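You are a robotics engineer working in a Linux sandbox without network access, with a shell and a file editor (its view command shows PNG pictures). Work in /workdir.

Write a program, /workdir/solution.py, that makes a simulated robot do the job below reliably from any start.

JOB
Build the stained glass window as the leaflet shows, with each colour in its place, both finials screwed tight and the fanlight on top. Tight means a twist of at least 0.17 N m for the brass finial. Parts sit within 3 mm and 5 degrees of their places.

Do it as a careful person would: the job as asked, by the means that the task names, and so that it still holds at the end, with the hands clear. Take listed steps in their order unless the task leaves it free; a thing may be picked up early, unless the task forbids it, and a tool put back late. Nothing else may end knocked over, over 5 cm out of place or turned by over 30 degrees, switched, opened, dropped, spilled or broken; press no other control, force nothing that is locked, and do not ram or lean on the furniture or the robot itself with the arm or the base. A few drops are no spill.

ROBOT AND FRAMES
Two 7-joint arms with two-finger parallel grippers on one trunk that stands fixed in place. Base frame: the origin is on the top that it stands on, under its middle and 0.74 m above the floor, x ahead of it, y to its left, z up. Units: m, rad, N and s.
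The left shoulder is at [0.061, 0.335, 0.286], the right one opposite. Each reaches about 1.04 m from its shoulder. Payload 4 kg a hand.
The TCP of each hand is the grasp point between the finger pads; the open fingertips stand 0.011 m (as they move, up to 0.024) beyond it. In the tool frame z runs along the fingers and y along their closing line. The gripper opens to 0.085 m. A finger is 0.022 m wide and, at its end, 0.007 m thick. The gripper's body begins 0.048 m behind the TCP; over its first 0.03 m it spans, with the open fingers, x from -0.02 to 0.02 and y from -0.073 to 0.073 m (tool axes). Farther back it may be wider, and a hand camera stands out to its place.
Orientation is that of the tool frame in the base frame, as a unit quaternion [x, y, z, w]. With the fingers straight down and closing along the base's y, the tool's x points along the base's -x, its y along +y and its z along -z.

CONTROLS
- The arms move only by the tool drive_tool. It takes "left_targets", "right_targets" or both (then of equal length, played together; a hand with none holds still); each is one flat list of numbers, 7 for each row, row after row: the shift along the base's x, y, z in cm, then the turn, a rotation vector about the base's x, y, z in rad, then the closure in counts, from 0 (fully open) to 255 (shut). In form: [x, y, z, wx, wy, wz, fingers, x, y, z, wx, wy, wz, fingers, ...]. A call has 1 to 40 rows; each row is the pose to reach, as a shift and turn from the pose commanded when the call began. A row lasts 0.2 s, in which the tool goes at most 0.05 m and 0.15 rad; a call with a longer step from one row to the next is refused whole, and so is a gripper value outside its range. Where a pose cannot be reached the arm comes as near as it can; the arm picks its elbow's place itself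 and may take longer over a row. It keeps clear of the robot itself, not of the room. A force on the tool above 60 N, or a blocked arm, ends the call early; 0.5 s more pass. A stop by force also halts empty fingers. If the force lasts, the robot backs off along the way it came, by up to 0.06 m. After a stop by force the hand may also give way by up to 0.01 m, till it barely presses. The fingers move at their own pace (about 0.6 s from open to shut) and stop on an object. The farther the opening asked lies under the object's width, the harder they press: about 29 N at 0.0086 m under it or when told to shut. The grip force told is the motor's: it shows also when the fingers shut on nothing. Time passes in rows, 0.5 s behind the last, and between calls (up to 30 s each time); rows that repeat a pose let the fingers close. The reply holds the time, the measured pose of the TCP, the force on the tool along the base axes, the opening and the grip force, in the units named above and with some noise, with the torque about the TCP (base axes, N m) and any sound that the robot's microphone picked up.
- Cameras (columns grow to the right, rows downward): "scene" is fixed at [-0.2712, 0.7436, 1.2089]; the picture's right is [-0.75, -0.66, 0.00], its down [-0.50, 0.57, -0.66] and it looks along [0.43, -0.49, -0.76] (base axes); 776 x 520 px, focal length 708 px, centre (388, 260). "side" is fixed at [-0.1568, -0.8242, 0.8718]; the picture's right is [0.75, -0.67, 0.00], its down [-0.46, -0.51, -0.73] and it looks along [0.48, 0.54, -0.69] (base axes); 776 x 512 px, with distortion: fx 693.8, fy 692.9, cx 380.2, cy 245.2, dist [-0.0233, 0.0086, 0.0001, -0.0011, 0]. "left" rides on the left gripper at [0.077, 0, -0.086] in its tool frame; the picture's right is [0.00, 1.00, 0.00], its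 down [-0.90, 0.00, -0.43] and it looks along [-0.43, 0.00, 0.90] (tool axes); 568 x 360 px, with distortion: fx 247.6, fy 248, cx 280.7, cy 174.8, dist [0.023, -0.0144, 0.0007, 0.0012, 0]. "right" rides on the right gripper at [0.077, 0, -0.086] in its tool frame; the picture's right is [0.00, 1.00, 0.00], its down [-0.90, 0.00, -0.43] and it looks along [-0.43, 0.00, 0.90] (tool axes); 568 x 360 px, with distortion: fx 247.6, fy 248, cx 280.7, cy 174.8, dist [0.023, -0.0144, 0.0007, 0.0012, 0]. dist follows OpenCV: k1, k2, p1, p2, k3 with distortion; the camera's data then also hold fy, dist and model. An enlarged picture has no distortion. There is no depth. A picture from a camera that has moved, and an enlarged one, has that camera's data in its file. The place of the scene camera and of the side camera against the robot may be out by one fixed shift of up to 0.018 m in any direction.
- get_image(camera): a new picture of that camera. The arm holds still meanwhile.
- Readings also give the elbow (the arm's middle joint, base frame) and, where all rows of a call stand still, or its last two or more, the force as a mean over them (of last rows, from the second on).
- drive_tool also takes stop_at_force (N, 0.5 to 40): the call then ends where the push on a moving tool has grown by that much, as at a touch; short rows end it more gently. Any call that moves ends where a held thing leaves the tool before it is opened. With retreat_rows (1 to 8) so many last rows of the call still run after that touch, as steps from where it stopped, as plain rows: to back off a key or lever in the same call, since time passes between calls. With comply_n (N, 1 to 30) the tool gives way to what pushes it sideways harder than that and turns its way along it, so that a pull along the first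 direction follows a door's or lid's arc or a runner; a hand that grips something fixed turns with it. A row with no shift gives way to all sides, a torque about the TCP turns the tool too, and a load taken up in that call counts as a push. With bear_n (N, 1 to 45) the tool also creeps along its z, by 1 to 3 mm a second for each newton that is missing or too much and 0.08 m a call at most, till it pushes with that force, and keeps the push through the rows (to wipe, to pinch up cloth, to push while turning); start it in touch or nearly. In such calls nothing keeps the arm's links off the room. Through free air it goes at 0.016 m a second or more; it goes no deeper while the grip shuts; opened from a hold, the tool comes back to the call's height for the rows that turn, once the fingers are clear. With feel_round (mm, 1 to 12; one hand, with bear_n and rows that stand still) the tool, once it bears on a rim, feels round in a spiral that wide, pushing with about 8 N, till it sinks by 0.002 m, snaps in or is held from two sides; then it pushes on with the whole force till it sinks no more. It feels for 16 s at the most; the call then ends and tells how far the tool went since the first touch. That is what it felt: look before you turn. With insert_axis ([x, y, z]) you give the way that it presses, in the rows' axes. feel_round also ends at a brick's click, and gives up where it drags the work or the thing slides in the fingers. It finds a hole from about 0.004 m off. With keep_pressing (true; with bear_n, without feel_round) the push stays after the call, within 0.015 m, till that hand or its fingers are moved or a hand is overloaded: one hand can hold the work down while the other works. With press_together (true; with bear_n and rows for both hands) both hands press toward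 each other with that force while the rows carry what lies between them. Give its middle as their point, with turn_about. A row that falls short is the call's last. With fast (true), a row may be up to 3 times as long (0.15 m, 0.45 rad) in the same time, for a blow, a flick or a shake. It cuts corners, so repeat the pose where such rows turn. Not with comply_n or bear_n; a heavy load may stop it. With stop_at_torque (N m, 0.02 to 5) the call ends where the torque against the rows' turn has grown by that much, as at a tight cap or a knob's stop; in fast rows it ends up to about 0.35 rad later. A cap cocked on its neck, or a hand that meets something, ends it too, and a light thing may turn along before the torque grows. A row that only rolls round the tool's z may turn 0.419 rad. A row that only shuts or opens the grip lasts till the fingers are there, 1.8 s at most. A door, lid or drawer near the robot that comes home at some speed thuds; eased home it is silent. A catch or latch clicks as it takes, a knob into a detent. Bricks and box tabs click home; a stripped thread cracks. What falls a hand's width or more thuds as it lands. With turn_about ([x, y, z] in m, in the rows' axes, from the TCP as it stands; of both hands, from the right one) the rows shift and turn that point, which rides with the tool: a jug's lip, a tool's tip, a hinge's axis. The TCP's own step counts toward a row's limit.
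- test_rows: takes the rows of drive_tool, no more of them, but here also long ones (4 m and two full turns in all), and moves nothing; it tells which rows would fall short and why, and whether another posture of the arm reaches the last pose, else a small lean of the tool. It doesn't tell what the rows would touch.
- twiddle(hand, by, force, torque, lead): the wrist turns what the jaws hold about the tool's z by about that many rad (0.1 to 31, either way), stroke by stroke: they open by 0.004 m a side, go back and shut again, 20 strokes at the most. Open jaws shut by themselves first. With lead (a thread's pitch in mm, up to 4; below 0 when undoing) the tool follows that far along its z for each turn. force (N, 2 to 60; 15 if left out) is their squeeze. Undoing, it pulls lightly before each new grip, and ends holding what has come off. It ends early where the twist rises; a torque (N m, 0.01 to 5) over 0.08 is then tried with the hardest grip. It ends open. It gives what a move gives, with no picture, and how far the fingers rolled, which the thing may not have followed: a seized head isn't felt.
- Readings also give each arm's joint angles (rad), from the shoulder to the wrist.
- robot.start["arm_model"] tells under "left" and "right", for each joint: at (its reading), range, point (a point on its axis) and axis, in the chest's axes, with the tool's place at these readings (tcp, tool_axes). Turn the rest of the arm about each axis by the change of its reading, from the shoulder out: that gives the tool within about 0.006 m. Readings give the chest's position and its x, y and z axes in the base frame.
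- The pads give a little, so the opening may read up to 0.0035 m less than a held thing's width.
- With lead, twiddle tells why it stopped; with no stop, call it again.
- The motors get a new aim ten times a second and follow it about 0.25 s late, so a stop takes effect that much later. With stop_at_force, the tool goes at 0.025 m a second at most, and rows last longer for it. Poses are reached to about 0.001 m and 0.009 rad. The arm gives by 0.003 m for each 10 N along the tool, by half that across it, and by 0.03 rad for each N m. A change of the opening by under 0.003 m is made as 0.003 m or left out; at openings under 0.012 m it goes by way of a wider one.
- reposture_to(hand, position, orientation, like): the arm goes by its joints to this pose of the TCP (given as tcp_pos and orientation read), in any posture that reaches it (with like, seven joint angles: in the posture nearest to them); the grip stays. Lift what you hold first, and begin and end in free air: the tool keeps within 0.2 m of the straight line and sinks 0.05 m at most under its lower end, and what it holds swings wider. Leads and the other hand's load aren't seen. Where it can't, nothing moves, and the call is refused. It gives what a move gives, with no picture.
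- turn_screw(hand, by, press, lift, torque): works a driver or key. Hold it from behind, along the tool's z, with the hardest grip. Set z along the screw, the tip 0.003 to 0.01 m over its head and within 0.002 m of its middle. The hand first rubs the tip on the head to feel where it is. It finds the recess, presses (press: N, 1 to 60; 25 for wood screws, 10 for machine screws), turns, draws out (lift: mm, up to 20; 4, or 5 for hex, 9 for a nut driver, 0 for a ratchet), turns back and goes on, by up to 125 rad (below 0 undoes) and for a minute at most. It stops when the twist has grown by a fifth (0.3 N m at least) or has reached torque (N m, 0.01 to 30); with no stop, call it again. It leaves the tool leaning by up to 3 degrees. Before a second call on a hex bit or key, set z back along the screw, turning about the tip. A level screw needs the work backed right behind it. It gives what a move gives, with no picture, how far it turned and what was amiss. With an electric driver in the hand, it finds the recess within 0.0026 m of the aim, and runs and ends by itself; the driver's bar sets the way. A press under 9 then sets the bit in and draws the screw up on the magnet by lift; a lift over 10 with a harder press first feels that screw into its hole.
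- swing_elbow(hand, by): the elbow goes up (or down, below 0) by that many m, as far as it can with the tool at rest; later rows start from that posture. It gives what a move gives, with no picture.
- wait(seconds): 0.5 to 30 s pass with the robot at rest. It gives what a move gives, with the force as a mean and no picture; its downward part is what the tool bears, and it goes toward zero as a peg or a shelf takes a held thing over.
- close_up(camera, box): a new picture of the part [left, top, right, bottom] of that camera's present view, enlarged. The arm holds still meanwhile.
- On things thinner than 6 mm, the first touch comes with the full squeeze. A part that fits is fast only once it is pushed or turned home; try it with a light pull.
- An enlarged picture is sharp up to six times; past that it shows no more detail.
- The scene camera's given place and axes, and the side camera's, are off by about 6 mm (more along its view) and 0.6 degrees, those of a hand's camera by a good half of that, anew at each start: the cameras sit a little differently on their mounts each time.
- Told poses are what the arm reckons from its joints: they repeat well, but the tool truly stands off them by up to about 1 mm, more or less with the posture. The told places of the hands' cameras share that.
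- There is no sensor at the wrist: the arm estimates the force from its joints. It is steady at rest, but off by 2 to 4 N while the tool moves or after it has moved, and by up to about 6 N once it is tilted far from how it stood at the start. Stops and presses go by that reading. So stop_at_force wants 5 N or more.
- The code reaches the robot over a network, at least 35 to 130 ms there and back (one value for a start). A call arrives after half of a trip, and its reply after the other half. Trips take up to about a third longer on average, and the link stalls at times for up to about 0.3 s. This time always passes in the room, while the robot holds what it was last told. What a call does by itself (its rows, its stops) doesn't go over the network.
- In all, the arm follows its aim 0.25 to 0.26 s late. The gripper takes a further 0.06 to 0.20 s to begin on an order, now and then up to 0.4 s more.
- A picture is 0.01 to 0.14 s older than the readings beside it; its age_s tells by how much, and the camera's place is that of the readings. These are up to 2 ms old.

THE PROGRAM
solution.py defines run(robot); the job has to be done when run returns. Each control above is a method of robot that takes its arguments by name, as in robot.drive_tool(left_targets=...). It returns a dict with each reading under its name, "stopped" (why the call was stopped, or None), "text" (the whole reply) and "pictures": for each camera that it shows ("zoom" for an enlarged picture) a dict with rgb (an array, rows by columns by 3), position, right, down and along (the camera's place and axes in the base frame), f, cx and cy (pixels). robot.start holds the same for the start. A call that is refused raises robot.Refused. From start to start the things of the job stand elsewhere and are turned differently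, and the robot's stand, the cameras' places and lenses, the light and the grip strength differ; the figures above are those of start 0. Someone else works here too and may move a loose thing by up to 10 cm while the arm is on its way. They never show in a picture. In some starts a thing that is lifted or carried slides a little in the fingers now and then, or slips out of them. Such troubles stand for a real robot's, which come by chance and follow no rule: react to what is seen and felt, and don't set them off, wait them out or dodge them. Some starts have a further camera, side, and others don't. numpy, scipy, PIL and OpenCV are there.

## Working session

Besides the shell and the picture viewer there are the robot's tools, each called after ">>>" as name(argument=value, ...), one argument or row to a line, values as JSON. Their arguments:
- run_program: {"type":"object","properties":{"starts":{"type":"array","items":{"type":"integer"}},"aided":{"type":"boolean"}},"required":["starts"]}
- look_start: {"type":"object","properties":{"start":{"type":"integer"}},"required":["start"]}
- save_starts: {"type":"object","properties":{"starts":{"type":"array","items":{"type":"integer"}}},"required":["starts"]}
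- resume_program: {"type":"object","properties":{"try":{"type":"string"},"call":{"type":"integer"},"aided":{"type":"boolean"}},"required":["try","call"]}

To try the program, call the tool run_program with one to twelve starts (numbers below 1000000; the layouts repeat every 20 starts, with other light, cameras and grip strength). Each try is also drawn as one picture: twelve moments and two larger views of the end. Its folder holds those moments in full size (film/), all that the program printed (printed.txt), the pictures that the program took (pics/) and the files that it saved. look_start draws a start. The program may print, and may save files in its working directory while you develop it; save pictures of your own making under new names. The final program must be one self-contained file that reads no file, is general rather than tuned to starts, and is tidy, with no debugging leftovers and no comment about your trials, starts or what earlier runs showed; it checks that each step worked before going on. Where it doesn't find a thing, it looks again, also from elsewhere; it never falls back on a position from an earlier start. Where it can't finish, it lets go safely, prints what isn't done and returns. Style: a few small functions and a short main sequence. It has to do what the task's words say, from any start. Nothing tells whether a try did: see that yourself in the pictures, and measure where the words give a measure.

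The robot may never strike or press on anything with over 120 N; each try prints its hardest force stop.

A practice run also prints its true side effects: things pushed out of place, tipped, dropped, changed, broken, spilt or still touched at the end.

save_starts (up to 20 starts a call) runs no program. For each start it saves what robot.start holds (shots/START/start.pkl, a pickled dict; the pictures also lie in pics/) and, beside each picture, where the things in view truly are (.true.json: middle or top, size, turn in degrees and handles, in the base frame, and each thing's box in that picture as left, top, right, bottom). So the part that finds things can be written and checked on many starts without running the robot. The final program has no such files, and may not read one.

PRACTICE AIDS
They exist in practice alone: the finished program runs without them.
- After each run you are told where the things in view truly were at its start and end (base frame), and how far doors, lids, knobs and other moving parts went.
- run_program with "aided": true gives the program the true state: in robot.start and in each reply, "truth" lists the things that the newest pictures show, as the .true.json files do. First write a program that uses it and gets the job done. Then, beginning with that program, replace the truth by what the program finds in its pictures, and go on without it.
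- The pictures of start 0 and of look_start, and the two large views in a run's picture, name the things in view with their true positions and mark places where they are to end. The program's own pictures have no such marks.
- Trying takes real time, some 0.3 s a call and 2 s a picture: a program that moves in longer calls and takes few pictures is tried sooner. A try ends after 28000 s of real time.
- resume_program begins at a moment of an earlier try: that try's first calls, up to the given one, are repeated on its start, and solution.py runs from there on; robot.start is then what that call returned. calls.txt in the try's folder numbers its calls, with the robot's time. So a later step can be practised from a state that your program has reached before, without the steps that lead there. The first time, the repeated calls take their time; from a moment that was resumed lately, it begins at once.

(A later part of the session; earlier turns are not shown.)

```bash
cd /workdir && cat src/5_bench.py src/6_plan.py
```

```text
# ---------------------------------------------------------------- the table

PATTERN = (("red", "blue", "blue", "red"), ("yellow", "green", "green", "yellow"), ("blue", "red", "red", "blue"))
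ROBOT = Shape(lathe((65, 0), (65, 700)), *[lathe(*rings, y=y) + (60, 0, 0) for y in (-335, 335)
                                           for rings in (((50, 0), (50, 200)), ((75, 200), (75, 360)))], spacing=12)
HOLDERS = {"bar": Shape(box(14, 14, (0, 22)), spacing=8), "pane": Shape(box(8, 40, (0, 18)), spacing=8),
           "fanlight": Shape(box(8, 70, (0, 16)), spacing=8)}


def places(frame):
    """The parts of the finished window, in the leaflet's order."""
    spots = [("bar", PITCH * k, 6, None) for k in (-1, 0, 1)]
    spots += [("pane", PITCH * (k - 1.5), SILL_TOP + 50 * row, colour)
              for row, panes in enumerate(PATTERN) for k, colour in enumerate(panes)]
    spots += [("rail", 0, POST_TOP, None), *[("finial", POST_Y * s, RAIL_TOP, None) for s in (-1, 1)],
              ("fanlight", 0, RAIL_TOP, None)]
    return [Part(kind, shift(0, y, z), frame, colour) for kind, y, z, colour in spots]


class Bench:
    """What is known of the table: the frame, the parts built in, the loose ones and the things around."""

    def __init__(self, robot):
        self.arms = [Arm(robot, name) for name in ("left", "right")]
        self.frame, self.leaflet = Part("frame", np.eye(4)), None
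        self.open_places, self.built, self.loose, self.tried = places(self.frame), [], [], []
        self.fixtures = [Part("robot", np.eye(4), shape=ROBOT), Part("slab", np.eye(4), self.frame)]

    def other(self, arm):
        return self.arms[arm is self.arms[0]]

    def in_sight(self, arm):
        """What may spoil an outline in an arm's pictures."""
        other = self.other(arm)
        return list(filter(None, [self.frame, self.leaflet, *self.built, *self.loose, other.held and hand_at(other.pose, other.width)]))

    def clear(self, arm, bodies, margin, apart_from=None):
        """Whether the bodies all keep a margin from the table and the things on it."""
        things = [thing for thing in self.in_sight(arm) + self.fixtures if thing is not apart_from]
        return all(body.bottom > min(margin, 0.5) and all(separation(body, thing) > margin for thing in things) for body in bodies)

    def accept(self, place):
        """Notes that a place is filled."""
        self.loose = [part for part in self.loose if part is not self.tried[-1].part]
        self.open_places.remove(place)
        self.built.append(place)
        self.tried.clear()

    def use(self, arm):
        """Makes an arm ready, and gets the other one out of the way unless it holds something out."""
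        if not self.other(arm).held:
            self.other(arm).park()
        arm.unwind()

    def routes(self, arm, start, goal, width, load=None):
        """The clear ways for a hand from one pose to another, the lowest first; load is a part and its pose in the hand."""
        def keeps(poses, margin):
            bodies = (body for pose in poses for body in [hand_at(pose, width)] + ([Part(load[0].kind, pose @ load[1])] if load else []))
            return self.clear(arm, bodies, margin, load and load[0])

        margins = [margin for margin in (20, 8, 3) if keeps((start, goal), margin + 2)][:2] or [-2]
        detours = (False, True) if min(-start[2, 2], -goal[2, 2]) < 0.95 else (False,)
        for margin, upright, height in itertools.product(margins, detours, [0, *np.arange(max(start[2, 3], goal[2, 3]), 470, 30)]):
            path = arm.way(start, goal, height, upright)
            if keeps([pose for a, b in zip([start] + path, path) for pose in between(a, b, 25, 0.2)], margin):
                yield path

    def go(self, arm, goal, *onward):
        """Takes a hand, with what it holds, to a pose from which it can reach onward; tells whether there is a way."""
        for path in self.routes(arm, arm.aim, goal, arm.width, arm.held and (arm.held, arm.held.local)):
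            if arm.reaches(*path, *onward):
                for pose in path:
                    arm.follow(pose)
                    arm.raise_elbow()
                return True
        return False

    def travel(self, arm, goal, *onward):
        """Goes to a pose, if need be from a fresh posture."""
        arm.unwind()
        if not (self.go(arm, goal, *onward) or arm.park() and self.go(arm, goal, *onward)):
            raise Mishap(f"the {arm.name} arm has no clear way")


def sweep(arm, stray):
    """Pictures of an arm's half of the table, from places that stray from the usual ones by so many mm."""
    views, random = [], np.random.default_rng(stray)
    for k, y in enumerate(np.linspace(470 if arm.side > 0 else 570, 30, 9)):
        spot = np.array([(340, 220 if y < 230 else 150, 540)[k % 3], y * arm.side, 390]) + random.uniform(-1, 1, 3) * (stray, stray, 0)
        pose = hand_pose(spot, 180 - 90 * arm.side + random.uniform(-stray, stray) / 2, -15)
        if arm.reaches(pose):
            arm.follow(pose)
            views.append(arm.look())
    arm.park()
    return views


def calibrate(arm, frame, views):
    """Looks at the empty frame from all round, which tells how the hand's camera really sits."""
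    arm.follow(hand_pose(frame.pose[:3, 3] + (0, 100 * arm.side, 390), 180 - 90 * arm.side))
    for yaw, x, y in ((90, 100, -50), (90, -80, -50), (180, 40, 0), (270, -80, 50), (270, 100, 50)):
        arm.follow(hand_pose(frame.pose[:3, 3] + (x, y * arm.side, 290), 180 + (yaw - 180) * arm.side))
        views.append(arm.look())
    arm.park()
    own = [view for view in views if view.arm is arm]
    return [fit(frame, own, [], (5, 5, 0.1, 0.02, 0.02, 2), reach=reach, arm=arm) for reach in (9, 4)][-1]


def find_frame(bench, views):
    """Finds the frame and the leaflet anew."""
    space = Space(views)
    poses = [frame.pose @ turn(z=180 * (frame.pose[0, 0] < 0)) for _ in range(3) for frame in space.candidates("frame", 2)]
    if not poses or best_fit(bench.frame, poses, views, bench.built, (5, 5, 0.1, 0.02, 0.02, 2), reach=12) < 0.2 or \
            not bench.built and min(calibrate(arm, bench.frame, views) for arm in bench.arms) < 0.6:
        raise Mishap("the frame is not found")
    space.explain(bench.frame)
    for drawings in space.candidates("drawings", 1):
        bench.leaflet = Part("leaflet", drawings.pose)


def sits(bench, place, views):
    """Whether the views show a part sitting in a place."""
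    seen, others = Part(place.kind, place.local, bench.frame), [bench.frame, *bench.built]
    return fit(seen, views, others, (0.5, 0.5, 3, 1, 1, 0.3), reach=4) > 0.45 and norm(seen.middle - place.middle) < 3


def survey(bench, stray):
    """Looks the table over and brings up to date where the loose parts are."""
    views = [view for arm in bench.arms for view in sweep(arm, stray)]
    if not bench.leaflet or fit(bench.frame, views, bench.built, (3, 3, 0.1, 0.02, 0.02, 1)) < 0.5:
        find_frame(bench, views)
    if bench.tried and bench.open_places[0].kind != "finial" and sits(bench, bench.open_places[0], views):
        bench.accept(bench.open_places[0])
    known = [bench.frame, bench.leaflet, *bench.built]
    kept = [part for part in bench.loose if part.bearer is None and identify(part, views, known + bench.loose) > 0.6]
    wanted = Counter(place.kind for place in bench.open_places) - Counter(part.kind for part in kept)
    bench.loose = kept + find_parts(views, known + kept, wanted)
    for part in bench.loose:
        if part.kind == "pane":
            part.colour = glass_colour(part, views, bench.loose)
        if part.kind in HOLDERS and part.pose[2, 2] > 0.98 and part.bottom > 2 and not bench.built and part not in kept:
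            bench.fixtures.append(Part("holder", shift(z=-part.pose[2, 3]) @ part.pose, shape=HOLDERS[part.kind]))


# ---------------------------------------------------------------- choosing a grip

# contact: where the pads meet the part, as a tool frame in its axes; width: the part's there; opening: the fingers' beforehand
Grip = namedtuple("Grip", "contact width opening")
# hand: the pose that takes the part; held: the part's pose in that hand; goal: the pose that the part is brought to
Plan = namedtuple("Plan", "arm part grip hand held goal purpose")
HOVER = shift(z=-70)
ENTRY = {"bar": SILL_TOP, "pane": POST_TOP, "rail": 206, "finial": 206, "fanlight": 204}      # where a part meets its place


def grips(width, spots, leans, across=np.eye(4), slack=16):
    """Grips at (y, z) spots of a part, leaned about the closing line, which is the x axis of across."""
    return [Grip(shift(0, *spot) @ across @ turn(x=lean * sign) @ hand_pose((0, 0, 0), yaw), width, min(width + slack, 85))
            for lean in leans for spot in spots for sign in {1, -1 if lean else 1} for yaw in (90, 270)]


SIDEWAYS = (90, 70, 110)
BUILDING = {"bar": grips(18, [(0, 152)], (0, 15)), "pane": grips(6, [(0, 38)], (0, 15, 30, 45, 55)),
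            "rail": grips(24, [(y, 15) for y in (0, 30, -30, 60, -60)], (0,)), "finial": grips(24, [(0, 18)], (0,)),
            "fanlight": grips(6, [(y, 68) for y in (0, 25, -25)], (0, 15), slack=40)}
FALLEN = {"bar": [grip for across in (np.eye(4), turn(z=90)) for grip in grips(18, [(0, 90), (0, 65), (0, 40)], SIDEWAYS, across)],
          "pane": grips(50, [(0, 13)], SIDEWAYS + (130, 145), turn(z=90)), "finial": grips(24, [(0, 18)], SIDEWAYS + (125, 135, 55, 150, 165)),
          "rail": [grip for a in (90, -90) for grip in grips(24, [(65, 12), (-65, 12)], (0, 20), turn(y=a))],
          "fanlight": [grip for a in (90, -90) for grip in grips(74, [(56, 37), (-56, 37)], (0,), turn(y=a))]}
RAISING = grips(24, [(0, 18)], (35, 45))      # from these a lying finial can be stood up


def take(part, pose, grip):
    """The hand's pose for a grip, and the part's pose in that hand; None where the fingers can't get at it."""
    if part.kind == "fanlight" and part.bearer is None and pose[2, 2] > 0.97:      # the closing fingers stand it up
        pose = turned(pose, Rotation.align_vectors([(0, 0, 1)], [pose[:3, 2]])[0])
    contact, depth = pose @ grip.contact, 12.0
    if part.bearer is None:
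        closing = contact[:3, 1]
        if abs(closing[2]) > 0.6 or contact[2, 2] > -0.5:
            return None
        contact = turned(contact, Rotation.align_vectors([closing * (1, 1, 0)], [closing])[0])
        depth = min(depth, (contact[2, 3] - 11 * abs(contact[2, 0]) - max(part.bottom, 0) - 1) / -contact[2, 2])
    back = shift(z=depth - fingertip(grip.width))
    return (contact @ back, inv(grip.contact @ back)) if depth > 1 else None


def free_spots(bench, arm):
    """Places on the bare table beside the frame."""
    return [carry(bench.frame.pose, (x, y * arm.side, 0)) for x in (130, -120) for y in (60, -30, 130)]


def release_pose(bench, arm, place, grip):
    """The lowest pose over its place to which a pane can be brought; from there it slides down its grooves."""
    for rise in range(0, int(POST_TOP - 20 - place.local[2, 3]), 5):
        hand = place.pose @ shift(z=rise) @ grip.contact @ shift(z=12 - fingertip(grip.width))
        if bench.clear(arm, [hand_at(hand, grip.opening)], 1):
            return place.pose @ shift(z=rise)


def held_out(bench, arm, grip, kind):
    """The pose in which one hand offers a part to the other, both leaning toward their own sides."""
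    giving, taking = grip.contact[:3, 2], BUILDING[kind][0].contact[:3, 2]
    rotation = Rotation.align_vectors([(0, 0, -1), (0, -arm.side, 0)], [giving + taking, giving - taking])[0]
    meeting = carry(bench.frame.pose, (150, 0, 200))
    return pose_of(meeting, rotation) @ shift(*-BUILDING[kind][0].contact[:3, 3])


def options(bench, arm, place):
    """Grips, each with the pose that the part is then brought to and what for; the most direct ones first."""
    if place.kind == "pane":
        found = [(grip, release_pose(bench, arm, place, grip), "build") for grip in BUILDING["pane"]]
        yield sorted((option for option in found if option[1] is not None), key=lambda option: option[1][2, 3])
    else:
        yield [(grip, place.pose, "build") for grip in BUILDING[place.kind]]
    if place.kind == "finial":
        spots = [shift(*spot) for spot in free_spots(bench, arm)]
        yield [(grip, spot @ turn(z=yaw), "set down") for grip in RAISING for spot in spots for yaw in (0, 90, 180, 270)]
        lying = (shift(z=12) @ turn(x=-90 * arm.side), shift(z=12) @ turn(x=90 * arm.side), shift(z=25) @ turn(x=130 * arm.side))
        yield [(grip, spot @ pose, "set down") for pose in lying for grip in FALLEN["finial"] for spot in spots]
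    else:
        yield [(grip, held_out(bench, arm, grip, place.kind), "hand over") for grip in FALLEN[place.kind]]


def feasible(bench, plan):
    """Whether the hand has room and reach, both where it takes the part and where it brings it."""
    arm, last, width = plan.arm, plan.goal @ inv(plan.held), plan.grip.opening
    if not all(map(arm.may_reach, (plan.hand, plan.hand @ HOVER, last))):
        return False
    taking = [hand_at(plan.hand @ shift(z=-back), width) for back in (0, 20, 45, 70)]
    if not bench.clear(arm, taking, 1.5, plan.part) or separation(taking[0], plan.part) < 1:
        return False
    if plan.purpose != "build" and not bench.clear(arm, [hand_at(last, width), hand_at(last @ HOVER, width)], 15, plan.part):
        return False
    bench.use(arm)
    lifted, over = shift(z=40) @ plan.hand, shift(z=max(ENTRY[plan.part.kind] - plan.goal[2, 3], 0) * (plan.purpose == "build") + 30) @ last
    coming = next(bench.routes(arm, arm.aim, plan.hand @ HOVER, width), None)
    going = coming and next(bench.routes(arm, lifted, over, plan.grip.width, (plan.part, plan.held)), None)
    return bool(going) and arm.reaches(*coming, plan.hand, lifted, *going, last, last @ shift(z=-40))


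def effort(plan):
    """A measure of how far a plan turns the hand, and how near it takes the wrist to its stops."""
    last = plan.goal @ inv(plan.held)
    return np.degrees(norm(gap(plan.hand, last)[1])) + sum(4 * max(abs(plan.arm.posture(pose)[2] - 175) - 100, 0) for pose in (plan.hand, last))


def plans(bench, place, parts):
    """The feasible ways of bringing one of the parts nearer to a place, the best first."""
    stages = {arm: options(bench, arm, place) for arm in bench.arms if not arm.held}
    arms = sorted(stages, key=lambda arm: -arm.side * np.mean([part.middle[1] for part in parts]))
    for _ in range(3):
        for arm in arms:
            for (grip, goal, purpose), part in itertools.product(next(stages[arm], []), parts):
                taken = filter(None, (take(part, pose, grip) for pose in twins(part, 30)))
                found = sorted((Plan(arm, part, grip, hand, held, goal, purpose) for hand, held in taken), key=effort)
                yield from (plan for plan in found if feasible(bench, plan))


def first_plan(bench, place, parts):
    """The best plan; one that comes at a part as two failed ones did is used only if there is no other."""
    fallback = None
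    for plan in plans(bench, place, parts) if parts else ():
        if sum(norm(gap(old.hand, plan.hand)[0]) < 15 and angle(old.hand[:3, 2], plan.hand[:3, 2]) < 12 for old in bench.tried) < 2:
            return plan
        fallback = fallback or plan
    if not fallback:
        raise Mishap(f"no {place} is found within reach")
    return fallback
```

```bash
cd /workdir && cat src/7_act.py; cat exp/hooks.py exp/mix.py; cat mk
```

```text
# ---------------------------------------------------------------- handling parts

ENGAGED = {"bar": 12, "pane": 15, "rail": 21, "finial": 2.5, "fanlight": 5}      # by how much a part has to go past its entry
# How freely a part's pose between the pads is fitted, in mm and degrees. The camera can't tell how low the fanlight hangs.
PLAY = {"bar": (0.3, 0.4, 6, 0.15, 0.2, 0.3), "pane": (0.3, 0.7, 6, 0.7, 0.3, 0.3), "finial": (0.3, 0.7, 6, 2, 0.3, 0.3),
        "rail": (0.02, 0.02, 6, 0.02, 0.02, 0.02), "slot": (2, 4, 1, 0.02, 0.02, 0.02), "fanlight": (0.3, 1, 0.02, 0.02, 0.1, 0.1)}
RIM = {"bar": (0, 18), "fanlight": (6, 0)}      # from a place to where the part can be stood beside it
NUDGES = [(0, 0), (0, 1), (0, -1), (1, 0), (-1, 0), (0, 2), (0, -2)]


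def look_round(bench, plan):
    """Pictures of a part from both sides and from where the hand sets out to take it."""
    arm, hover, views = plan.arm, plan.hand @ HOVER, []
    arm.open(plan.grip.opening)
    out = max(carry(inv(hover) @ plan.part.pose, plan.part.shape.corners)[:, 0].max() - 55, 0)      # to see a long part's end
    beside = (hover @ shift(x, y, -z) for x, y in ((out, 90), (0, -90), (out, -90), (60 + out, 0), (-60, 0)) for z in (25, 80))
    beside = (pose for pose in beside if arm.may_reach(pose) and bench.clear(arm, [hand_at(pose, arm.width)], 12))
    for pose in beside:
        if len(views) < 2 and all(norm(view.told[:3, 3] - carry(pose, (77, 0, -86))) > 70 for view in views) and bench.go(arm, pose):
            views.append(arm.look())
    bench.travel(arm, hover, plan.hand)
    return views + [arm.look()]


def inspect(bench, place, parts):
    """Picks out a part for a place and makes sure of where and what it is; returns the plan for it."""
    plan, views = first_plan(bench, place, parts), []
    part = plan.part
    try:
        for _ in range(3):
            views += look_round(bench, plan)
            quality = identify(part, views, bench.in_sight(plan.arm))
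            if quality < 0.4:
                break
            before, plan = plan, first_plan(bench, place, [part])
            way, spin = gap(before.hand, plan.hand)
            if norm(way) < 10 and norm(spin) < 0.15:
                break
    finally:
        bench.tried.append(plan)
    if quality < 0.55:
        raise Mishap(f"the {part} is not where it was")
    if part.colour and glass_colour(part, views, bench.loose) not in (part.colour, None):
        raise Mishap(f"the {part} is of another colour")
    return plan


def release(arm):
    """Opens the fingers, at first just a little so that the part settles between them, and draws them back."""
    part, arm.held, width = arm.held, None, arm.width
    if part.bearer is arm:
        part.put(part.pose, None)
    arm.open(width + 4)
    arm.open(width + 16)
    arm.move(arm.aim @ HOVER)


def get_round(arm, plan):
    """Brings the open fingers round a part; tells whether they got far enough."""
    if hand_at(plan.hand, plan.grip.width).bottom > plan.part.bottom + 2:
        return not arm.touch(plan.hand) or norm(gap(arm.pose, plan.hand)[0]) < 6
    if not arm.touch(shift(z=12) @ plan.hand) and arm.touch(shift(z=-8) @ plan.hand):      # feel for the ground
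        arm.follow(shift(z=1 + fingertip(plan.grip.width) - fingertip(arm.width)) @ arm.aim)      # closing fingers reach farther
    contact = plan.hand @ plan.held @ plan.grip.contact
    return hand_at(arm.aim, plan.grip.width).bottom < contact[2, 3] + 0.5


def pick(bench, plan, lift):
    """Grips a part and lifts it by so much, or takes it over from the other hand; tells whether it did."""
    arm, part, width = plan.arm, plan.part, plan.grip.width
    arm.open(plan.grip.opening)
    bench.travel(arm, plan.hand @ HOVER, plan.hand)
    if not get_round(arm, plan):
        arm.follow(arm.aim @ HOVER)
        bench.tried.append(plan)
        return False
    arm.open(0)
    if abs(arm.width - width) > 4.5:
        raise Mishap(f"the fingers missed the {part}")
    giver, off = part.bearer, carry(inv(plan.hand), arm.pose[:3, 3]) * (1, 0, 1)
    part.bearer, part.local, arm.held = arm, shift(*-off) @ plan.held, part
    part.home = None if giver else part.pose
    if giver:
        release(giver)
        giver.park()
    else:
        arm.follow(shift(z=lift) @ arm.aim)
    return True


def see_held(bench, arm, view):
    """Measures how a part sits in the hand; it may have slid down in the fingers."""
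    part, slot = arm.held, Part("slot", arm.held.local, arm)
    if part.kind == "rail" and fit(slot, [view], [], PLAY["slot"], reach=7) > 0.5:
        part.local = slot.local
    pads = carry(inv(part.local), (0, 0, fingertip(arm.width) - 12))
    poses = [shift(z=-slide) @ part.pose for slide in ((0,) if part.kind == "fanlight" else (0, 5, 10, 15))]
    return best_fit(part, poses, [view], bench.in_sight(arm), PLAY[part.kind], pivot=pads, reach=4)


def set_down(bench, arm, goal):
    """Lowers the held part until it stands, and lets go."""
    bench.travel(arm, shift(z=40) @ goal @ inv(arm.held.local))
    arm.touch(shift(z=-4) @ goal @ inv(arm.held.local))
    release(arm)


def look_at_window(bench, arm, hand, *onward):
    """Takes a picture from beside the window, abreast of a pose of the hand, and measures the frame in it."""
    aside = bench.frame.pose[:3, 0] * (-100 if bench.frame.pose[0, 3] > 330 else 100)
    bench.travel(arm, shift(*aside) @ hand, *onward)
    view = arm.look()
    if fit(bench.frame, [view], bench.in_sight(arm), (1.5, 0.3, 0.2, 0.02, 0.02, 0.2), reach=4) < 0.4:
        raise Mishap("the frame is not where it was")
    return view


def leaning(bench, place, view):
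    """How far the mouth of a pane's place is off, as the bars beside it lean."""
    off = np.zeros(3)
    for bar in bench.built:
        if place.kind == "pane" and bar.kind == "bar" and abs(bar.local[1, 3] - place.local[1, 3]) < PITCH:
            seen = Part("bar", bar.local, bench.frame)
            fit(seen, [view], [thing for thing in bench.in_sight(view.arm) if thing is not bar],
                (0.1, 0.1, 0.1, 1, 1, 0.1), pivot=(0, 0, 15), reach=4)
            off += carry(seen.local - bar.local, (0, 0, 174)) * (0.5, 0.5, 0)
    return off


def sound(arm, rim):
    """Stands the held part on the rim of its place, where the hand should be at this pose, to tell how low it hangs."""
    arm.follow(shift(z=28) @ rim)
    if arm.touch(shift(z=-15) @ rim):
        arm.held.put(shift(z=rim[2, 3] - 0.5 - arm.pose[2, 3]) @ arm.held.pose, arm)
    arm.follow(shift(z=10) @ arm.aim)


def lower_in(bench, arm, place, goal, nudge):
    """Measures, then feels the held part into its place; tells whether it went in."""
    def hand(x, y, z):
        return bench.frame.pose @ shift(x, place.local[1, 3] + y, z) @ inv(arm.held.local)

    entry, final = ENTRY[place.kind], (inv(bench.frame.pose) @ goal)[2, 3]
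    view = look_at_window(bench, arm, hand(0, 0, entry + 30), hand(0, 0, entry + 30), hand(0, 0, final))
    if see_held(bench, arm, view) < 0.3:
        raise Mishap(f"the {place} sits askew in the fingers")
    x, y, _ = leaning(bench, place, view)
    if place.kind in RIM:
        sound(arm, hand(*RIM[place.kind], entry))
    else:
        arm.follow(hand(x, y, entry + 28))
    for dx, dy in np.array(NUDGES) * nudge:
        arm.follow(hand(x + dx, y + dy, entry + 8))
        if place.kind != "pane":
            arm.touch(hand(x + dx, y + dy, final - 12))
        elif not arm.touch(hand(x + dx, y + dy, max(final, entry - 30))):
            arm.touch(hand(0, 0, final))
        if (inv(bench.frame.pose) @ arm.held.pose)[2, 3] < entry - ENGAGED[place.kind]:
            return True
        arm.follow(shift(z=8) @ arm.aim)
    arm.follow(hand(x, y, entry + 30))
    return False


def screw_on(arm):
    """Turns the held finial down its stud; tells whether it came tight."""
    for _ in range(7):
        reply = arm.read(arm.robot.twiddle(hand=arm.name, by=31, force=15, torque=0.25, lead=1.0))
        arm.aim, why = arm.pose, reply["stopped"] or ""
        if "torque asked for" in why or "nothing" in why:
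            break
    return "torque asked for" in why


def is_filled(bench, arm, place):
    """Looks whether a part sits in a place."""
    hand = hand_pose(carry(bench.frame.pose, (0, place.local[1, 3], 320 if place.kind in ("finial", "fanlight") else 260)), 90)
    hand = min((hand, turned(hand, Rotation.from_euler("z", np.pi))), key=lambda pose: norm(gap(arm.aim, pose)[1]))
    return sits(bench, place, [look_at_window(bench, arm, hand)])


def install(bench, plan, place):
    """Takes a part to its place and makes sure that it sits there."""
    arm = plan.arm
    on_stud = place.kind == "finial" and norm(plan.part.middle - place.middle) < 12
    if not pick(bench, plan, 0 if on_stud else 40):
        return
    if not on_stud and not any(lower_in(bench, arm, place, plan.goal, nudge) for nudge in (1.5, 2.2, 1.0)):
        raise Mishap(f"the {place} does not go in")
    fast = place.kind != "finial" or screw_on(arm)
    release(arm)
    if not (fast and is_filled(bench, arm, place)):
        raise Mishap(f"the {place} does not sit in its place")
    bench.accept(place)


def advance(bench, place):
    """One pick and place toward filling a place."""
    parts = [part for part in bench.loose if str(part) == str(place)]
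    parts = [part for part in parts if part.bearer or norm(part.middle - place.middle) < 12] or parts
    plan = inspect(bench, place, parts)
    if plan.purpose == "build":
        install(bench, plan, place)
    elif pick(bench, plan, 40):
        if plan.purpose == "set down":
            set_down(bench, plan.arm, plan.goal)
        else:
            bench.travel(plan.arm, plan.goal @ inv(plan.held))


def put_away(bench, arm):
    """Sets the held part back where it was taken from, or else on a free spot."""
    part = arm.held
    goals = [shift(*spot - (*part.middle[:2], part.bottom)) @ part.pose for spot in free_spots(bench, arm)]
    for goal in goals if part.home is None else [part.home] + goals:
        with contextlib.suppress(Mishap):
            return set_down(bench, arm, goal)
        if arm.width < 2:
            return None
    raise Mishap(f"there is no room to put the {part} down")


def let_go(bench):
    """Puts down whatever the hands hold, and takes them away."""
    for arm in sorted(bench.arms, key=lambda arm: bool(arm.held)):
        if arm.held and arm.width > 2:
            put_away(bench, arm)
        arm.held = None
        arm.open(max(arm.width, 22))
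        arm.park()
        arm.open(85)


def build(robot):
    bench, mishaps, stale = Bench(robot), 0, True
    while bench.open_places and mishaps < 25 and len(bench.tried) < 15:
        try:
            if stale:
                let_go(bench)
                survey(bench, 40 * bool(mishaps) + mishaps)
                stale = False
            else:
                advance(bench, bench.open_places[0])
        except (Mishap, robot.Refused) as mishap:
            print(mishap)
            stale, mishaps = True, mishaps + 1
    with contextlib.suppress(Mishap, robot.Refused):
        let_go(bench)
    print("Not done: " + ", ".join(map(str, bench.open_places)) if bench.open_places else "The window is built.")

# ======================= dev hooks =======================
import pickle, time, traceback
np.set_printoptions(precision=2, suppress=True, linewidth=200)
LOG, STATE = [], dict(tag="", truth=None, time=0, calls=0, bench=None, seen={})
def six(T): return np.r_[T[:3,3], Rotation.from_matrix(T[:3,:3]).as_rotvec(degrees=True)]
def say(*a): print("#%d t=%.0f" % (STATE["calls"], STATE["time"]), *a)
class Spy:
    def __init__(s, robot): s._r = robot; s.start = robot.start; s.Refused = robot.Refused
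    def __getattr__(s, name):
        f = getattr(s._r, name)
        def call(**kw):
            STATE["calls"] += 1
            try: r = f(**kw)
            except s.Refused as e:
                say("   REFUSED", name, str(e)[:200]); raise
            if "time" in r: STATE["time"] = r["time"]
            if r.get("truth"): STATE["truth"] = r["truth"]
            if name in ("swing_elbow", "reposture_to"):
                a = next(a for a in STATE["bench"].arms if a.name == kw["hand"])
                if name == "swing_elbow" or abs(a.joints[0]) > 2 or abs(a.joints[2]) > 1.5: say("    posture", name, a.name, np.array(a.joints), a.elbow, "->", np.array(r[a.name + "_joint angles"]), np.array(r[a.name + "_elbow"]) * 1000, "tcp moved", (np.array(r[a.name + "_tcp_pos"]) * 1000 - a.pose[:3, 3]).round(1))
            if name != "test_rows":
                extra = [l for l in r["text"].split("\n") if l.startswith("heard") or "out of reach" in l]
                if name == "twiddle": extra = [r["text"].split("\n")[0], r[kw["hand"] + "_tcp_pos"].__repr__()]
                if r.get("stopped") or extra: say("   ", name, (r.get("stopped") or "")[:70], [e[:260] for e in extra])
            elif "every row is in reach" not in r["text"]: say("    unreachable:", r["text"][:110].replace("\n", " "))
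            return r
        return call
def scene(b): return [(p.kind, p.pose, p.colour, getattr(p.bearer, "name", None) or getattr(p.bearer, "kind", None), p.local) for p in [b.frame, b.leaflet, *b.built, *b.loose] if p] if b else []
OUT = open("log.pks", "wb")
def flush():
    if LOG and LOG[-1]: pickle.dump(LOG[-1], OUT); OUT.flush(); LOG[-1] = None
_view_init = View.__init__
def _logged(self, picture, arm):
    _view_init(self, picture, arm); self.index = len(LOG)
    flush()
    LOG.append(dict(tag=STATE["tag"], hand=arm.name, pose=arm.pose, width=arm.width, pic=picture, error=arm.camera_error, truth=STATE["truth"], call=STATE["calls"], time=STATE["time"], before=scene(STATE["bench"])))
View.__init__ = _logged
_bench_init = Bench.__init__
def _bi(self, robot): _bench_init(self, robot); STATE["bench"] = self
Bench.__init__ = _bi
def wrap(name, before=None, after=None, tag=False):
    f = globals()[name]
    def g(*a, **k):
        old = STATE["tag"]
        if tag: STATE["tag"] = name
        memo = before(*a, **k) if before else None
        try: r = f(*a, **k)
        finally:
            STATE["tag"] = old
            if tag and LOG and LOG[-1]: LOG[-1].setdefault("after", scene(STATE["bench"]))
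        if after: after(r, memo, *a, **k)
        return r
    globals()[name] = g
def true_off(part):
    c = [(norm(np.array(t["centre"]) * 1000 - part.middle), t) for t in STATE["truth"] or [] if part.kind in t["name"]]
    if not c: return ""
    d, t = min(c, key=lambda e: e[0])
    return "true-est %s tilt %s" % (np.array(t["centre"]) * 1000 - part.middle, t.get("tilt")) if d < 40 else "no truth near"
QUAL = []
wrap("fit", after=lambda r, m, part, *a, **k: QUAL.append(round(float(r), 2)))
wrap("identify", after=lambda r, m, p, *a: setattr(p, "quality", float(r)))
wrap("sits", after=lambda r, m, b, p, v: len(v) > 1 and say("sits in survey", p, r, QUAL[-1]))
wrap("sweep", tag=True); wrap("calibrate", tag=True, after=lambda r, m, arm, frame, v: say("calibrated", arm.name, round(r, 2), six(arm.camera_error), six(frame.pose)))
def _surveyed(r, m, b, stray):
    say("survey: frame", six(b.frame.pose)[[0, 1, 5]], "leaflet", six(b.leaflet.pose)[[0, 1, 5]], len(b.loose), "loose of", len(b.open_places), "pic", len(LOG) - 1)
    for p in b.loose:
        if p.kind not in ("pane", "bar") or p.pose[2, 2] < .99 or getattr(p, "quality", 1) < .6: say("    ", p, p.middle.round(), "up", p.pose[:3, 2], round(getattr(p, "quality", 0), 2), true_off(p))
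wrap("survey", after=_surveyed, tag=True)
wrap("advance", before=lambda b, place: say("==== place", place, place.local[1:3, 3]))
wrap("look_round", tag=True)
def _ident(r, m, part, views, others):
    if STATE["tag"] == "inspect":
        say("inspected", part, "q", round(r, 2), "moved", (part.middle - m[0]).round(1), "turned", round(angle(m[1][:3, 2], part.pose[:3, 2])), round(angle(m[1][:3, 0], part.pose[:3, 0])), "up", part.pose[:3, 2], true_off(part), "pics", views[0].index, views[-1].index)
        LOG[-1]["after"] = scene(STATE["bench"])
wrap("identify", before=lambda p, *a: (p.middle, p.pose), after=_ident)
wrap("inspect", tag=True)
wrap("pick", tag=True, before=lambda b, p, lift: say("pick", p.arm.name, p.part, p.part.middle.round(), p.purpose, "approach", p.hand[:3, 2], "cam", p.hand[:3, 0], "goal", p.goal[:3, 3].round()), after=lambda r, m, b, p, lift: say("picked w=%.1f" % p.arm.width, "off plan", (inv(p.held) @ p.part.local)[:3, 3]) if r else print("fingers blocked"))
wrap("look_at_window", before=lambda b, *a: b.frame.pose, after=lambda r, m, b, *a: say("   frame q", QUAL[-1], "moved", six(inv(m) @ b.frame.pose)[[0, 1, 2, 5]], "pic", r.index))
wrap("see_held", before=lambda b, arm, v: arm.held.local, after=lambda r, m, b, arm, v: say("   held q", round(r, 2), "moved", six(inv(m) @ arm.held.local), true_off(arm.held)))
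wrap("leaning", after=lambda r, m, b, place, v: place.kind == "pane" and say("   lean", r[:2]))
wrap("lower_in", tag=True, after=lambda r, m, b, arm, place, *a: say("   in" if r else "   NOT IN", (inv(place.pose) @ arm.held.pose)[:3, 3]))
wrap("is_filled", tag=True, after=lambda r, m, b, arm, place: say("   filled" if r else "   NOT FILLED", "q", QUAL[-1], true_off(place)))
wrap("set_down", tag=True, before=lambda b, arm, goal: say("set down", arm.held, six(goal)))
wrap("sound", before=lambda arm, *a: arm.held.local, after=lambda r, m, arm, *a: say("   sounded", six(inv(m) @ arm.held.local)[:3]))
wrap("screw_on", after=lambda r, m, *a: say("   screwed", r))
def dump():
    flush(); print("peak MB", __import__("resource").getrusage(0).ru_maxrss // 1024, "cpu", round(time.process_time())); print("\n" * 3000)
class Enough(BaseException): pass
def _limit(b):
    STATE["n"] = STATE.get("n", 0) + 1
    if STATE["n"] > LIMIT: raise Enough
wrap("let_go", before=_limit)
def run(robot):
    t = time.time()
    try: build(Spy(robot))
    except Enough: print("ENOUGH")
    except Exception: traceback.print_exc(file=__import__("sys").stdout)
    finally: print("real", round(time.time() - t)); dump()
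LIMIT = 3
SIG = {3: [0.4593, 0.0213, 0.3645, 0.5229, -0.4934, 0.2881], 8: [0.4533, 0.0794, 0.3074, 0.5299, -0.4812, 0.2873], 5: [0.4566, 0.0515, 0.3643, 0.4543, -0.2987, 0.3228], 17: [0.4588, 0.0398, 0.3653, 0.4572, -0.3583, 0.2929], 9: [0.5435, 0.0061, 0.2894, 0.5049, -0.4498, 0.2736], 2: [0.5378, 0.0776, 0.3122, 0.379, -0.2605, 0.3465], 11: [0.3691, 0.0736, 0.3563, 0.4027, -0.3653, 0.2998], 13: [0.4599, 0.0005, 0.3643, 0.4377, -0.3226, 0.3169], 6: [0.541, 0.0521, 0.2983, 0.3858, -0.2519, 0.3588], 14: [0.4561, 0.0597, 0.3651, 0.5077, -0.3961, 0.257], 19: [0.4566, 0.0536, 0.3643, 0.3925, -0.3764, 0.35], 7: [0.4583, -0.0374, 0.3652, 0.4793, -0.439, 0.3248], 0: [0.5366, 0.0851, 0.306, 0.308, -0.7236, 0.264], 10: [0.4563, 0.0556, 0.3648, 0.4268, -0.338, 0.2957], 18: [0.4525, 0.081, 0.3542, 0.4563, -0.2966, 0.2706], 15: [0.5406, 0.0546, 0.303, 0.3707, -0.2718, 0.3554], 12: [0.54, 0.0641, 0.31, 0.397, -0.3714, 0.3364], 16: [0.452, 0.0817, 0.3415, 0.4473, -0.3088, 0.2758], 4: [0.459, 0.03, 0.3644, 0.5381, -0.407, 0.2942], 1: [0.4598, 0.0068, 0.3649, 0.46, -0.4017, 0.3641]}
LIMIT, MODE, DROPS = 9, {}, Counter()
_run = run
def run(robot):
    here = np.r_[robot.start["left_tcp_pos"], robot.start["right_tcp_pos"]]
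    MODE.update(MODES.get(min(SIG, key=lambda k: norm(here - SIG[k])), {}))
    _run(robot)
_see = see_held
def see_held(bench, arm, view):
    kind = arm.held.kind
    DROPS[kind] += 1
    if DROPS[kind] in MODE.get("drop", {}).get(kind, ()):
        say("DROPPING", kind); print("dropped on purpose")
        arm.robot.drive_tool(**{arm.name + "_targets": [0, 0, 0, 0, 0, 0, 150] * 2})
        arm.open(0); arm.move(shift(z=5) @ arm.aim)
    return _see(bench, arm, view)
_advance = advance
def advance(bench, place):
    fallen = any(p.kind == "pane" and p.pose[2, 2] < 0.9 for p in bench.loose)
    if place.kind in MODE.get("skip", ()) and (place.kind != "pane" or len(bench.built) >= 3 + MODE.get("panes", 0) and not fallen):
        bench.open_places[:] = [p for p in bench.open_places if p.kind != place.kind]
        return
    _advance(bench, place)
#!/bin/bash
# mk 'MODES dict'
cd /workdir; (cat src/*.py exp/hooks.py exp/mix.py; echo "MODES = ${1:-dict()}") > solution.py; python3 -m py_compile solution.py
```

View /workdir/start0/pics/000_scene.png

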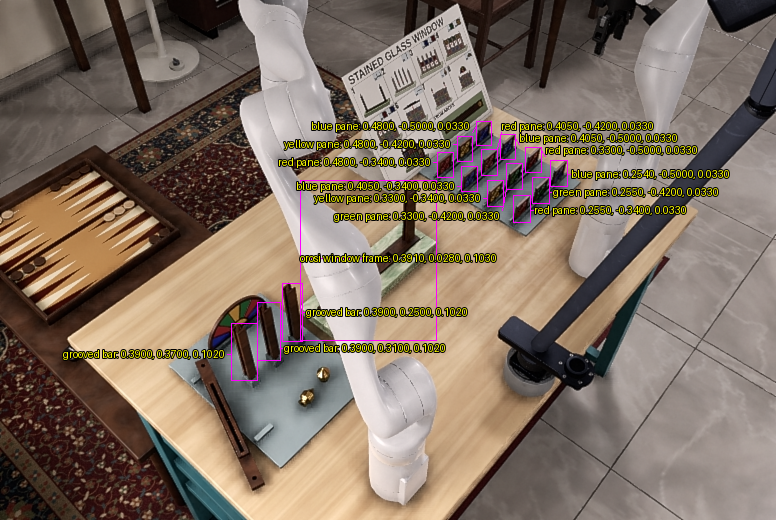

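```bash
cd /workdir && cat tmp/why.py; echo -----; cat tmp/t30.py; echo -----; cat dev.py; echo ----; cat tmp/ed.py; cat sm; ls runs | tail -20; nproc
```

```text
# why.py RUN idx key kind [colour]: reasons why plans are rejected
import sys
from dev import *
run,i,key,kind=sys.argv[1:5]
L=readlog(run); e=L[int(i)]; b=bench_of(e,key)
for a in b.arms: a.pose=a.aim=a.rest
parts=[p for p in b.loose if p.kind==kind and (kind not in('pane','bar') or p.pose[2,2]<.9)]
place=[p for p in b.open_places if p.kind==kind][-1]; part=parts[0]; print(part,six(part.pose),part.bottom)
def w(arm,hs): return min((round(separation(h,t)),t.kind) for t in b.in_sight(arm)+b.fixtures if t is not part for h in hs)
for arm in b.arms:
  for stage in options(b,arm,place):
    for grip,goal,purpose in stage:
      for pose in twins(part):
        t=take(part,pose,grip)
        if not t: continue
        hand,held=t; last=goal@inv(held); plan=Plan(arm,part,grip,hand,held,goal,purpose)
        taking = [hand_at(hand @ shift(z=-back), grip.opening) for back in (0, 20, 45, 70)]
        r=[arm.may_reach(p) for p in (hand,hand@HOVER,last)]
        if all(r): print(arm.name,purpose,hand[:3,2],hand[:3,0],w(arm,taking),round(taking[0].bottom,1),round(separation(taking[0],part),1),w(arm,[hand_at(last,66)]),feasible(b,plan))
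-----
from dev import *
import time
for run,i,key in (('021_start11',-1,'before'),('021_start9',155,'before'),('021_start5',130,'after')):
    L=readlog(run); b=bench_of(L[i],key)
    for a in b.arms: a.pose=a.aim=a.rest
    place=[p for p in b.open_places if p.kind=='finial'][1]; parts=[p for p in b.loose if p.kind=='finial']; t=time.time()
    for plan in itertools.islice(plans(b,place,parts),3):
        print(run,plan.arm.name,plan.purpose,plan.hand[:3,3],plan.hand[:3,2],plan.hand[:3,0],six(plan.goal),round(time.time()-t,1))
-----
# offline helpers
import pickle,glob,numpy as np,cv2,types
np.set_printoptions(precision=2,suppress=True,linewidth=200)
src=''.join(open(f).read() for f in sorted(glob.glob('/workdir/src/*.py')))
exec(compile(src,'sol','exec'))
class FakeArm:
    def __init__(s,name): s.name=name; s.camera_error=np.eye(4)
def oldviews(run,arms=None):
    arms=arms or {n:FakeArm(n) for n in('left','right')}; V=[]
    for e in pickle.load(open(f'/workdir/runs/{run}/log.pkl','rb')):
        if e.get('hand') not in arms or 'pic' not in e: V.append(None); continue
        a=arms[e['hand']]
        if 'pose' in e: a.pose=e['pose']; a.width=e['width']
        else: a.pose=pose_of(e['p']*1000,Rotation.from_matrix(e['R'])); a.width=e['w']*1000
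        v=View(e['pic'],a); v.tag=e['tag']; v.entry=e; v.tool=a.pose; V.append(v)
    return V,arms
def overlay(v,parts,others=None,k=2,crop=None,mask=True,text=''):
    im=(255*(np.clip(v.rgb[:,:,::-1],0,255)/255.)**0.7).astype(np.uint8)
    im=cv2.resize(im,None,fx=k,fy=k,interpolation=cv2.INTER_CUBIC)
    if mask:
        cs,_=cv2.findContours(cv2.resize(v.masked,None,fx=k,fy=k,interpolation=cv2.INTER_NEAREST),cv2.RETR_LIST,cv2.CHAIN_APPROX_SIMPLE); cv2.drawContours(im,cs,-1,(255,128,0),1)
    for p in parts:
        off,pts,_,sc=misfits(v,p,v.hidden(p,parts if others is None else others),1.5)
        if not len(pts): continue
        for (x,y),o,s in zip(v.project(pts)[0],off,sc):
            cv2.circle(im,(int(((x+.5)*k-.5)*8),int(((y+.5)*k-.5)*8)),8,(0,255,0) if abs(o)<.5+.7/s else (255,0,255),-1,cv2.LINE_AA,3)
    if crop is not None:
        c=(v.project(carry(crop.pose,crop.shape.corners))[0]+.5)*k; lo=np.maximum(c.min(0)-20,0).astype(int); hi=np.maximum(c.max(0)+20,lo+5).astype(int)
        im=im[lo[1]:hi[1],lo[0]:hi[0]].copy()
    if text and im.size: cv2.putText(im,text,(4,14),0,.5,(0,255,255),1)
    return im
def sheet(ims,cols,out='/workdir/tmp/a.png',size=None):
    ims=[i for i in ims if i.size]
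    if size: ims=[cv2.resize(i,None,fx=min(size[0]/i.shape[1],size[1]/i.shape[0]),fy=min(size[0]/i.shape[1],size[1]/i.shape[0]),interpolation=cv2.INTER_AREA) for i in ims]
    H=max(i.shape[0] for i in ims);W=max(i.shape[1] for i in ims)
    M=np.zeros(((len(ims)+cols-1)//cols*H,cols*W,3),np.uint8)
    for n,i in enumerate(ims): M[n//cols*H:n//cols*H+i.shape[0],n%cols*W:n%cols*W+i.shape[1]]=i
    cv2.imwrite(out,M)
def six(T): return np.r_[T[:3,3],Rotation.from_matrix(T[:3,:3]).as_rotvec(degrees=True)]
def load(run):
    V,A=oldviews(run); P,E=pickle.load(open(f'/workdir/runs/{run}/found.pkl','rb'))
    for n in A: A[n].camera_error=E[n]
    return [v for v in V if v],A,[Part(k,p) for k,p in P]
def readlog(run):
    f=open(sorted(glob.glob(f'/workdir/runs/{run}/log.pk?')+glob.glob(f'/workdir/runs/{run}_*/log.pk?'))[0],'rb'); L=[]
    if f.name.endswith('pkl'): return pickle.load(f)
    while True:
        try: L.append(pickle.load(f))
        except Exception: return L
def runviews(run):
    L=readlog(run); V=[]; arms={n:FakeArm(n) for n in('left','right')}
    for e in L:
        a=arms[e['hand']]; a.pose=e['pose']; a.width=e['width']; a.camera_error=e['error']
        v=View(e['pic'],a); v.tag=e['tag']; v.entry=e; v.tool=a.pose; v.index=len(V); V.append(v)
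    return V,arms
def scene_of(v,key='after'):
    s=v.entry.get(key) or v.entry['before']
    return [Part(k,p,None,c) for k,p,c,b,l in s]
def load2(run):
    V,A=runviews(run); P,E=pickle.load(open(glob.glob(f'/workdir/runs/{run}*')[0]+'/found.pkl','rb'))
    for n in A: A[n].camera_error=E[n]
    return V,A,[Part(k,p) for k,p in P]
class FakeRobot:
    class Refused(Exception): pass
    start={f'{n}_{k}':v for n in('left','right') for k,v in dict(tcp_pos=[.3,.62*(1 if n=='left' else -1),.43],orientation=[1,0,0,0],grip_width=.085,elbow=[0,0,.7],**{'joint angles':[0]*7}).items()}
    def test_rows(s,**k): return dict(text='every row is in reach')
def bench_of(entry,key='before',filled=None):
    b=Bench(FakeRobot()); S=entry[key]
    b.frame.local=S[0][1]; b.leaflet=Part('leaflet',S[1][1])
    for k,p,c,bearer,l in S[2:]:
        if bearer=='frame': b.built.append(Part(k,l,b.frame,c))
        else: b.loose.append(Part(k,p,None,c))
    for a in b.arms:
        a.rest=hand_pose((300,620*a.side,430),180); a.pose=a.aim=a.rest; a.park=lambda:True
        if a.name==entry['hand']: a.pose=a.aim=entry['pose']; a.width=entry['width']
    return b
----
def sub(f, a, b):
    f='/workdir/'+f; s=open(f).read(); assert s.count(a)==1, (f,a,s.count(a)); open(f,'w').write(s.replace(a,b))
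#!/usr/bin/env python3
# sm RUN [context]: compact summary of runs
import sys,glob,re
n=int(sys.argv[2]) if len(sys.argv)>2 else 2
for d in sorted(glob.glob(f'/workdir/runs/{sys.argv[1]}*'),key=lambda d:(d.split('_')[0],int(d.split('start')[-1].split('_')[0]))):
    L=[l.rstrip() for l in open(d+'/printed.txt') if l.strip()]
    said={};seq=[];out=[];last=0;keep=[]
    for l in L:
        m=re.match(r'#(\d+) t=(\d+) +(.*)',l)
        if not m:
            if l.startswith(('real','peak')): seq.append(l.replace('peak MB','MB')); continue
            if l.startswith('The window'): seq.append('BUILT'); continue
            said[l]=said.get(l,0)+1
            if said[l]>2: keep=[]; seq.append('!'); continue
            out+=['      '+k[:175] for k in keep[-n:] if n]+['   !! '+l[:200]]; keep=[]; seq.append('!'); continue
        c,t,s=int(m[1]),m[2],m[3]
        if not re.match(r'frame q|unreachable|posture|drive_tool stopped in row \d+ \(\w+ hand\): the force|twiddle  ',s): keep.append(re.sub(' +',' ',l))
        if s.startswith('held q'):
            last=c; v=[float(x) for x in re.search(r'\[(.*?)\]',s)[1].split()]
            if abs(v[2])>4: seq.append('s%.0f'%-v[2])
        if s.startswith('sounded'): last=c; seq.append('snd'+re.search(r'\[(.*?)\]',s)[1].split()[2])
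        if s.startswith('pick '): kind=re.search('bar|pane|rail|finial|fanlight',s)[0][:2]; seq+=[kind+':'+p for p in('set down','hand over') if p in s]
        if s.startswith('in '): k=(c-last-2)//3; seq.append(kind+(str(k) if k>0 else ''))
        if s.startswith('NOT IN'): seq.append(kind+'X')
    print(d.split('/')[-1],'t='+t,' '.join(seq)); 
    for o in out: print(o)
019_start4
020_start1
020_start2
020_start4
020_start5
020_start7
020_start8
021_start0
021_start11
021_start3
021_start5
021_start7
021_start9
022_start5
023_start2
023_start4
023_start5
023_start6
023_start7
023_start8
2
```

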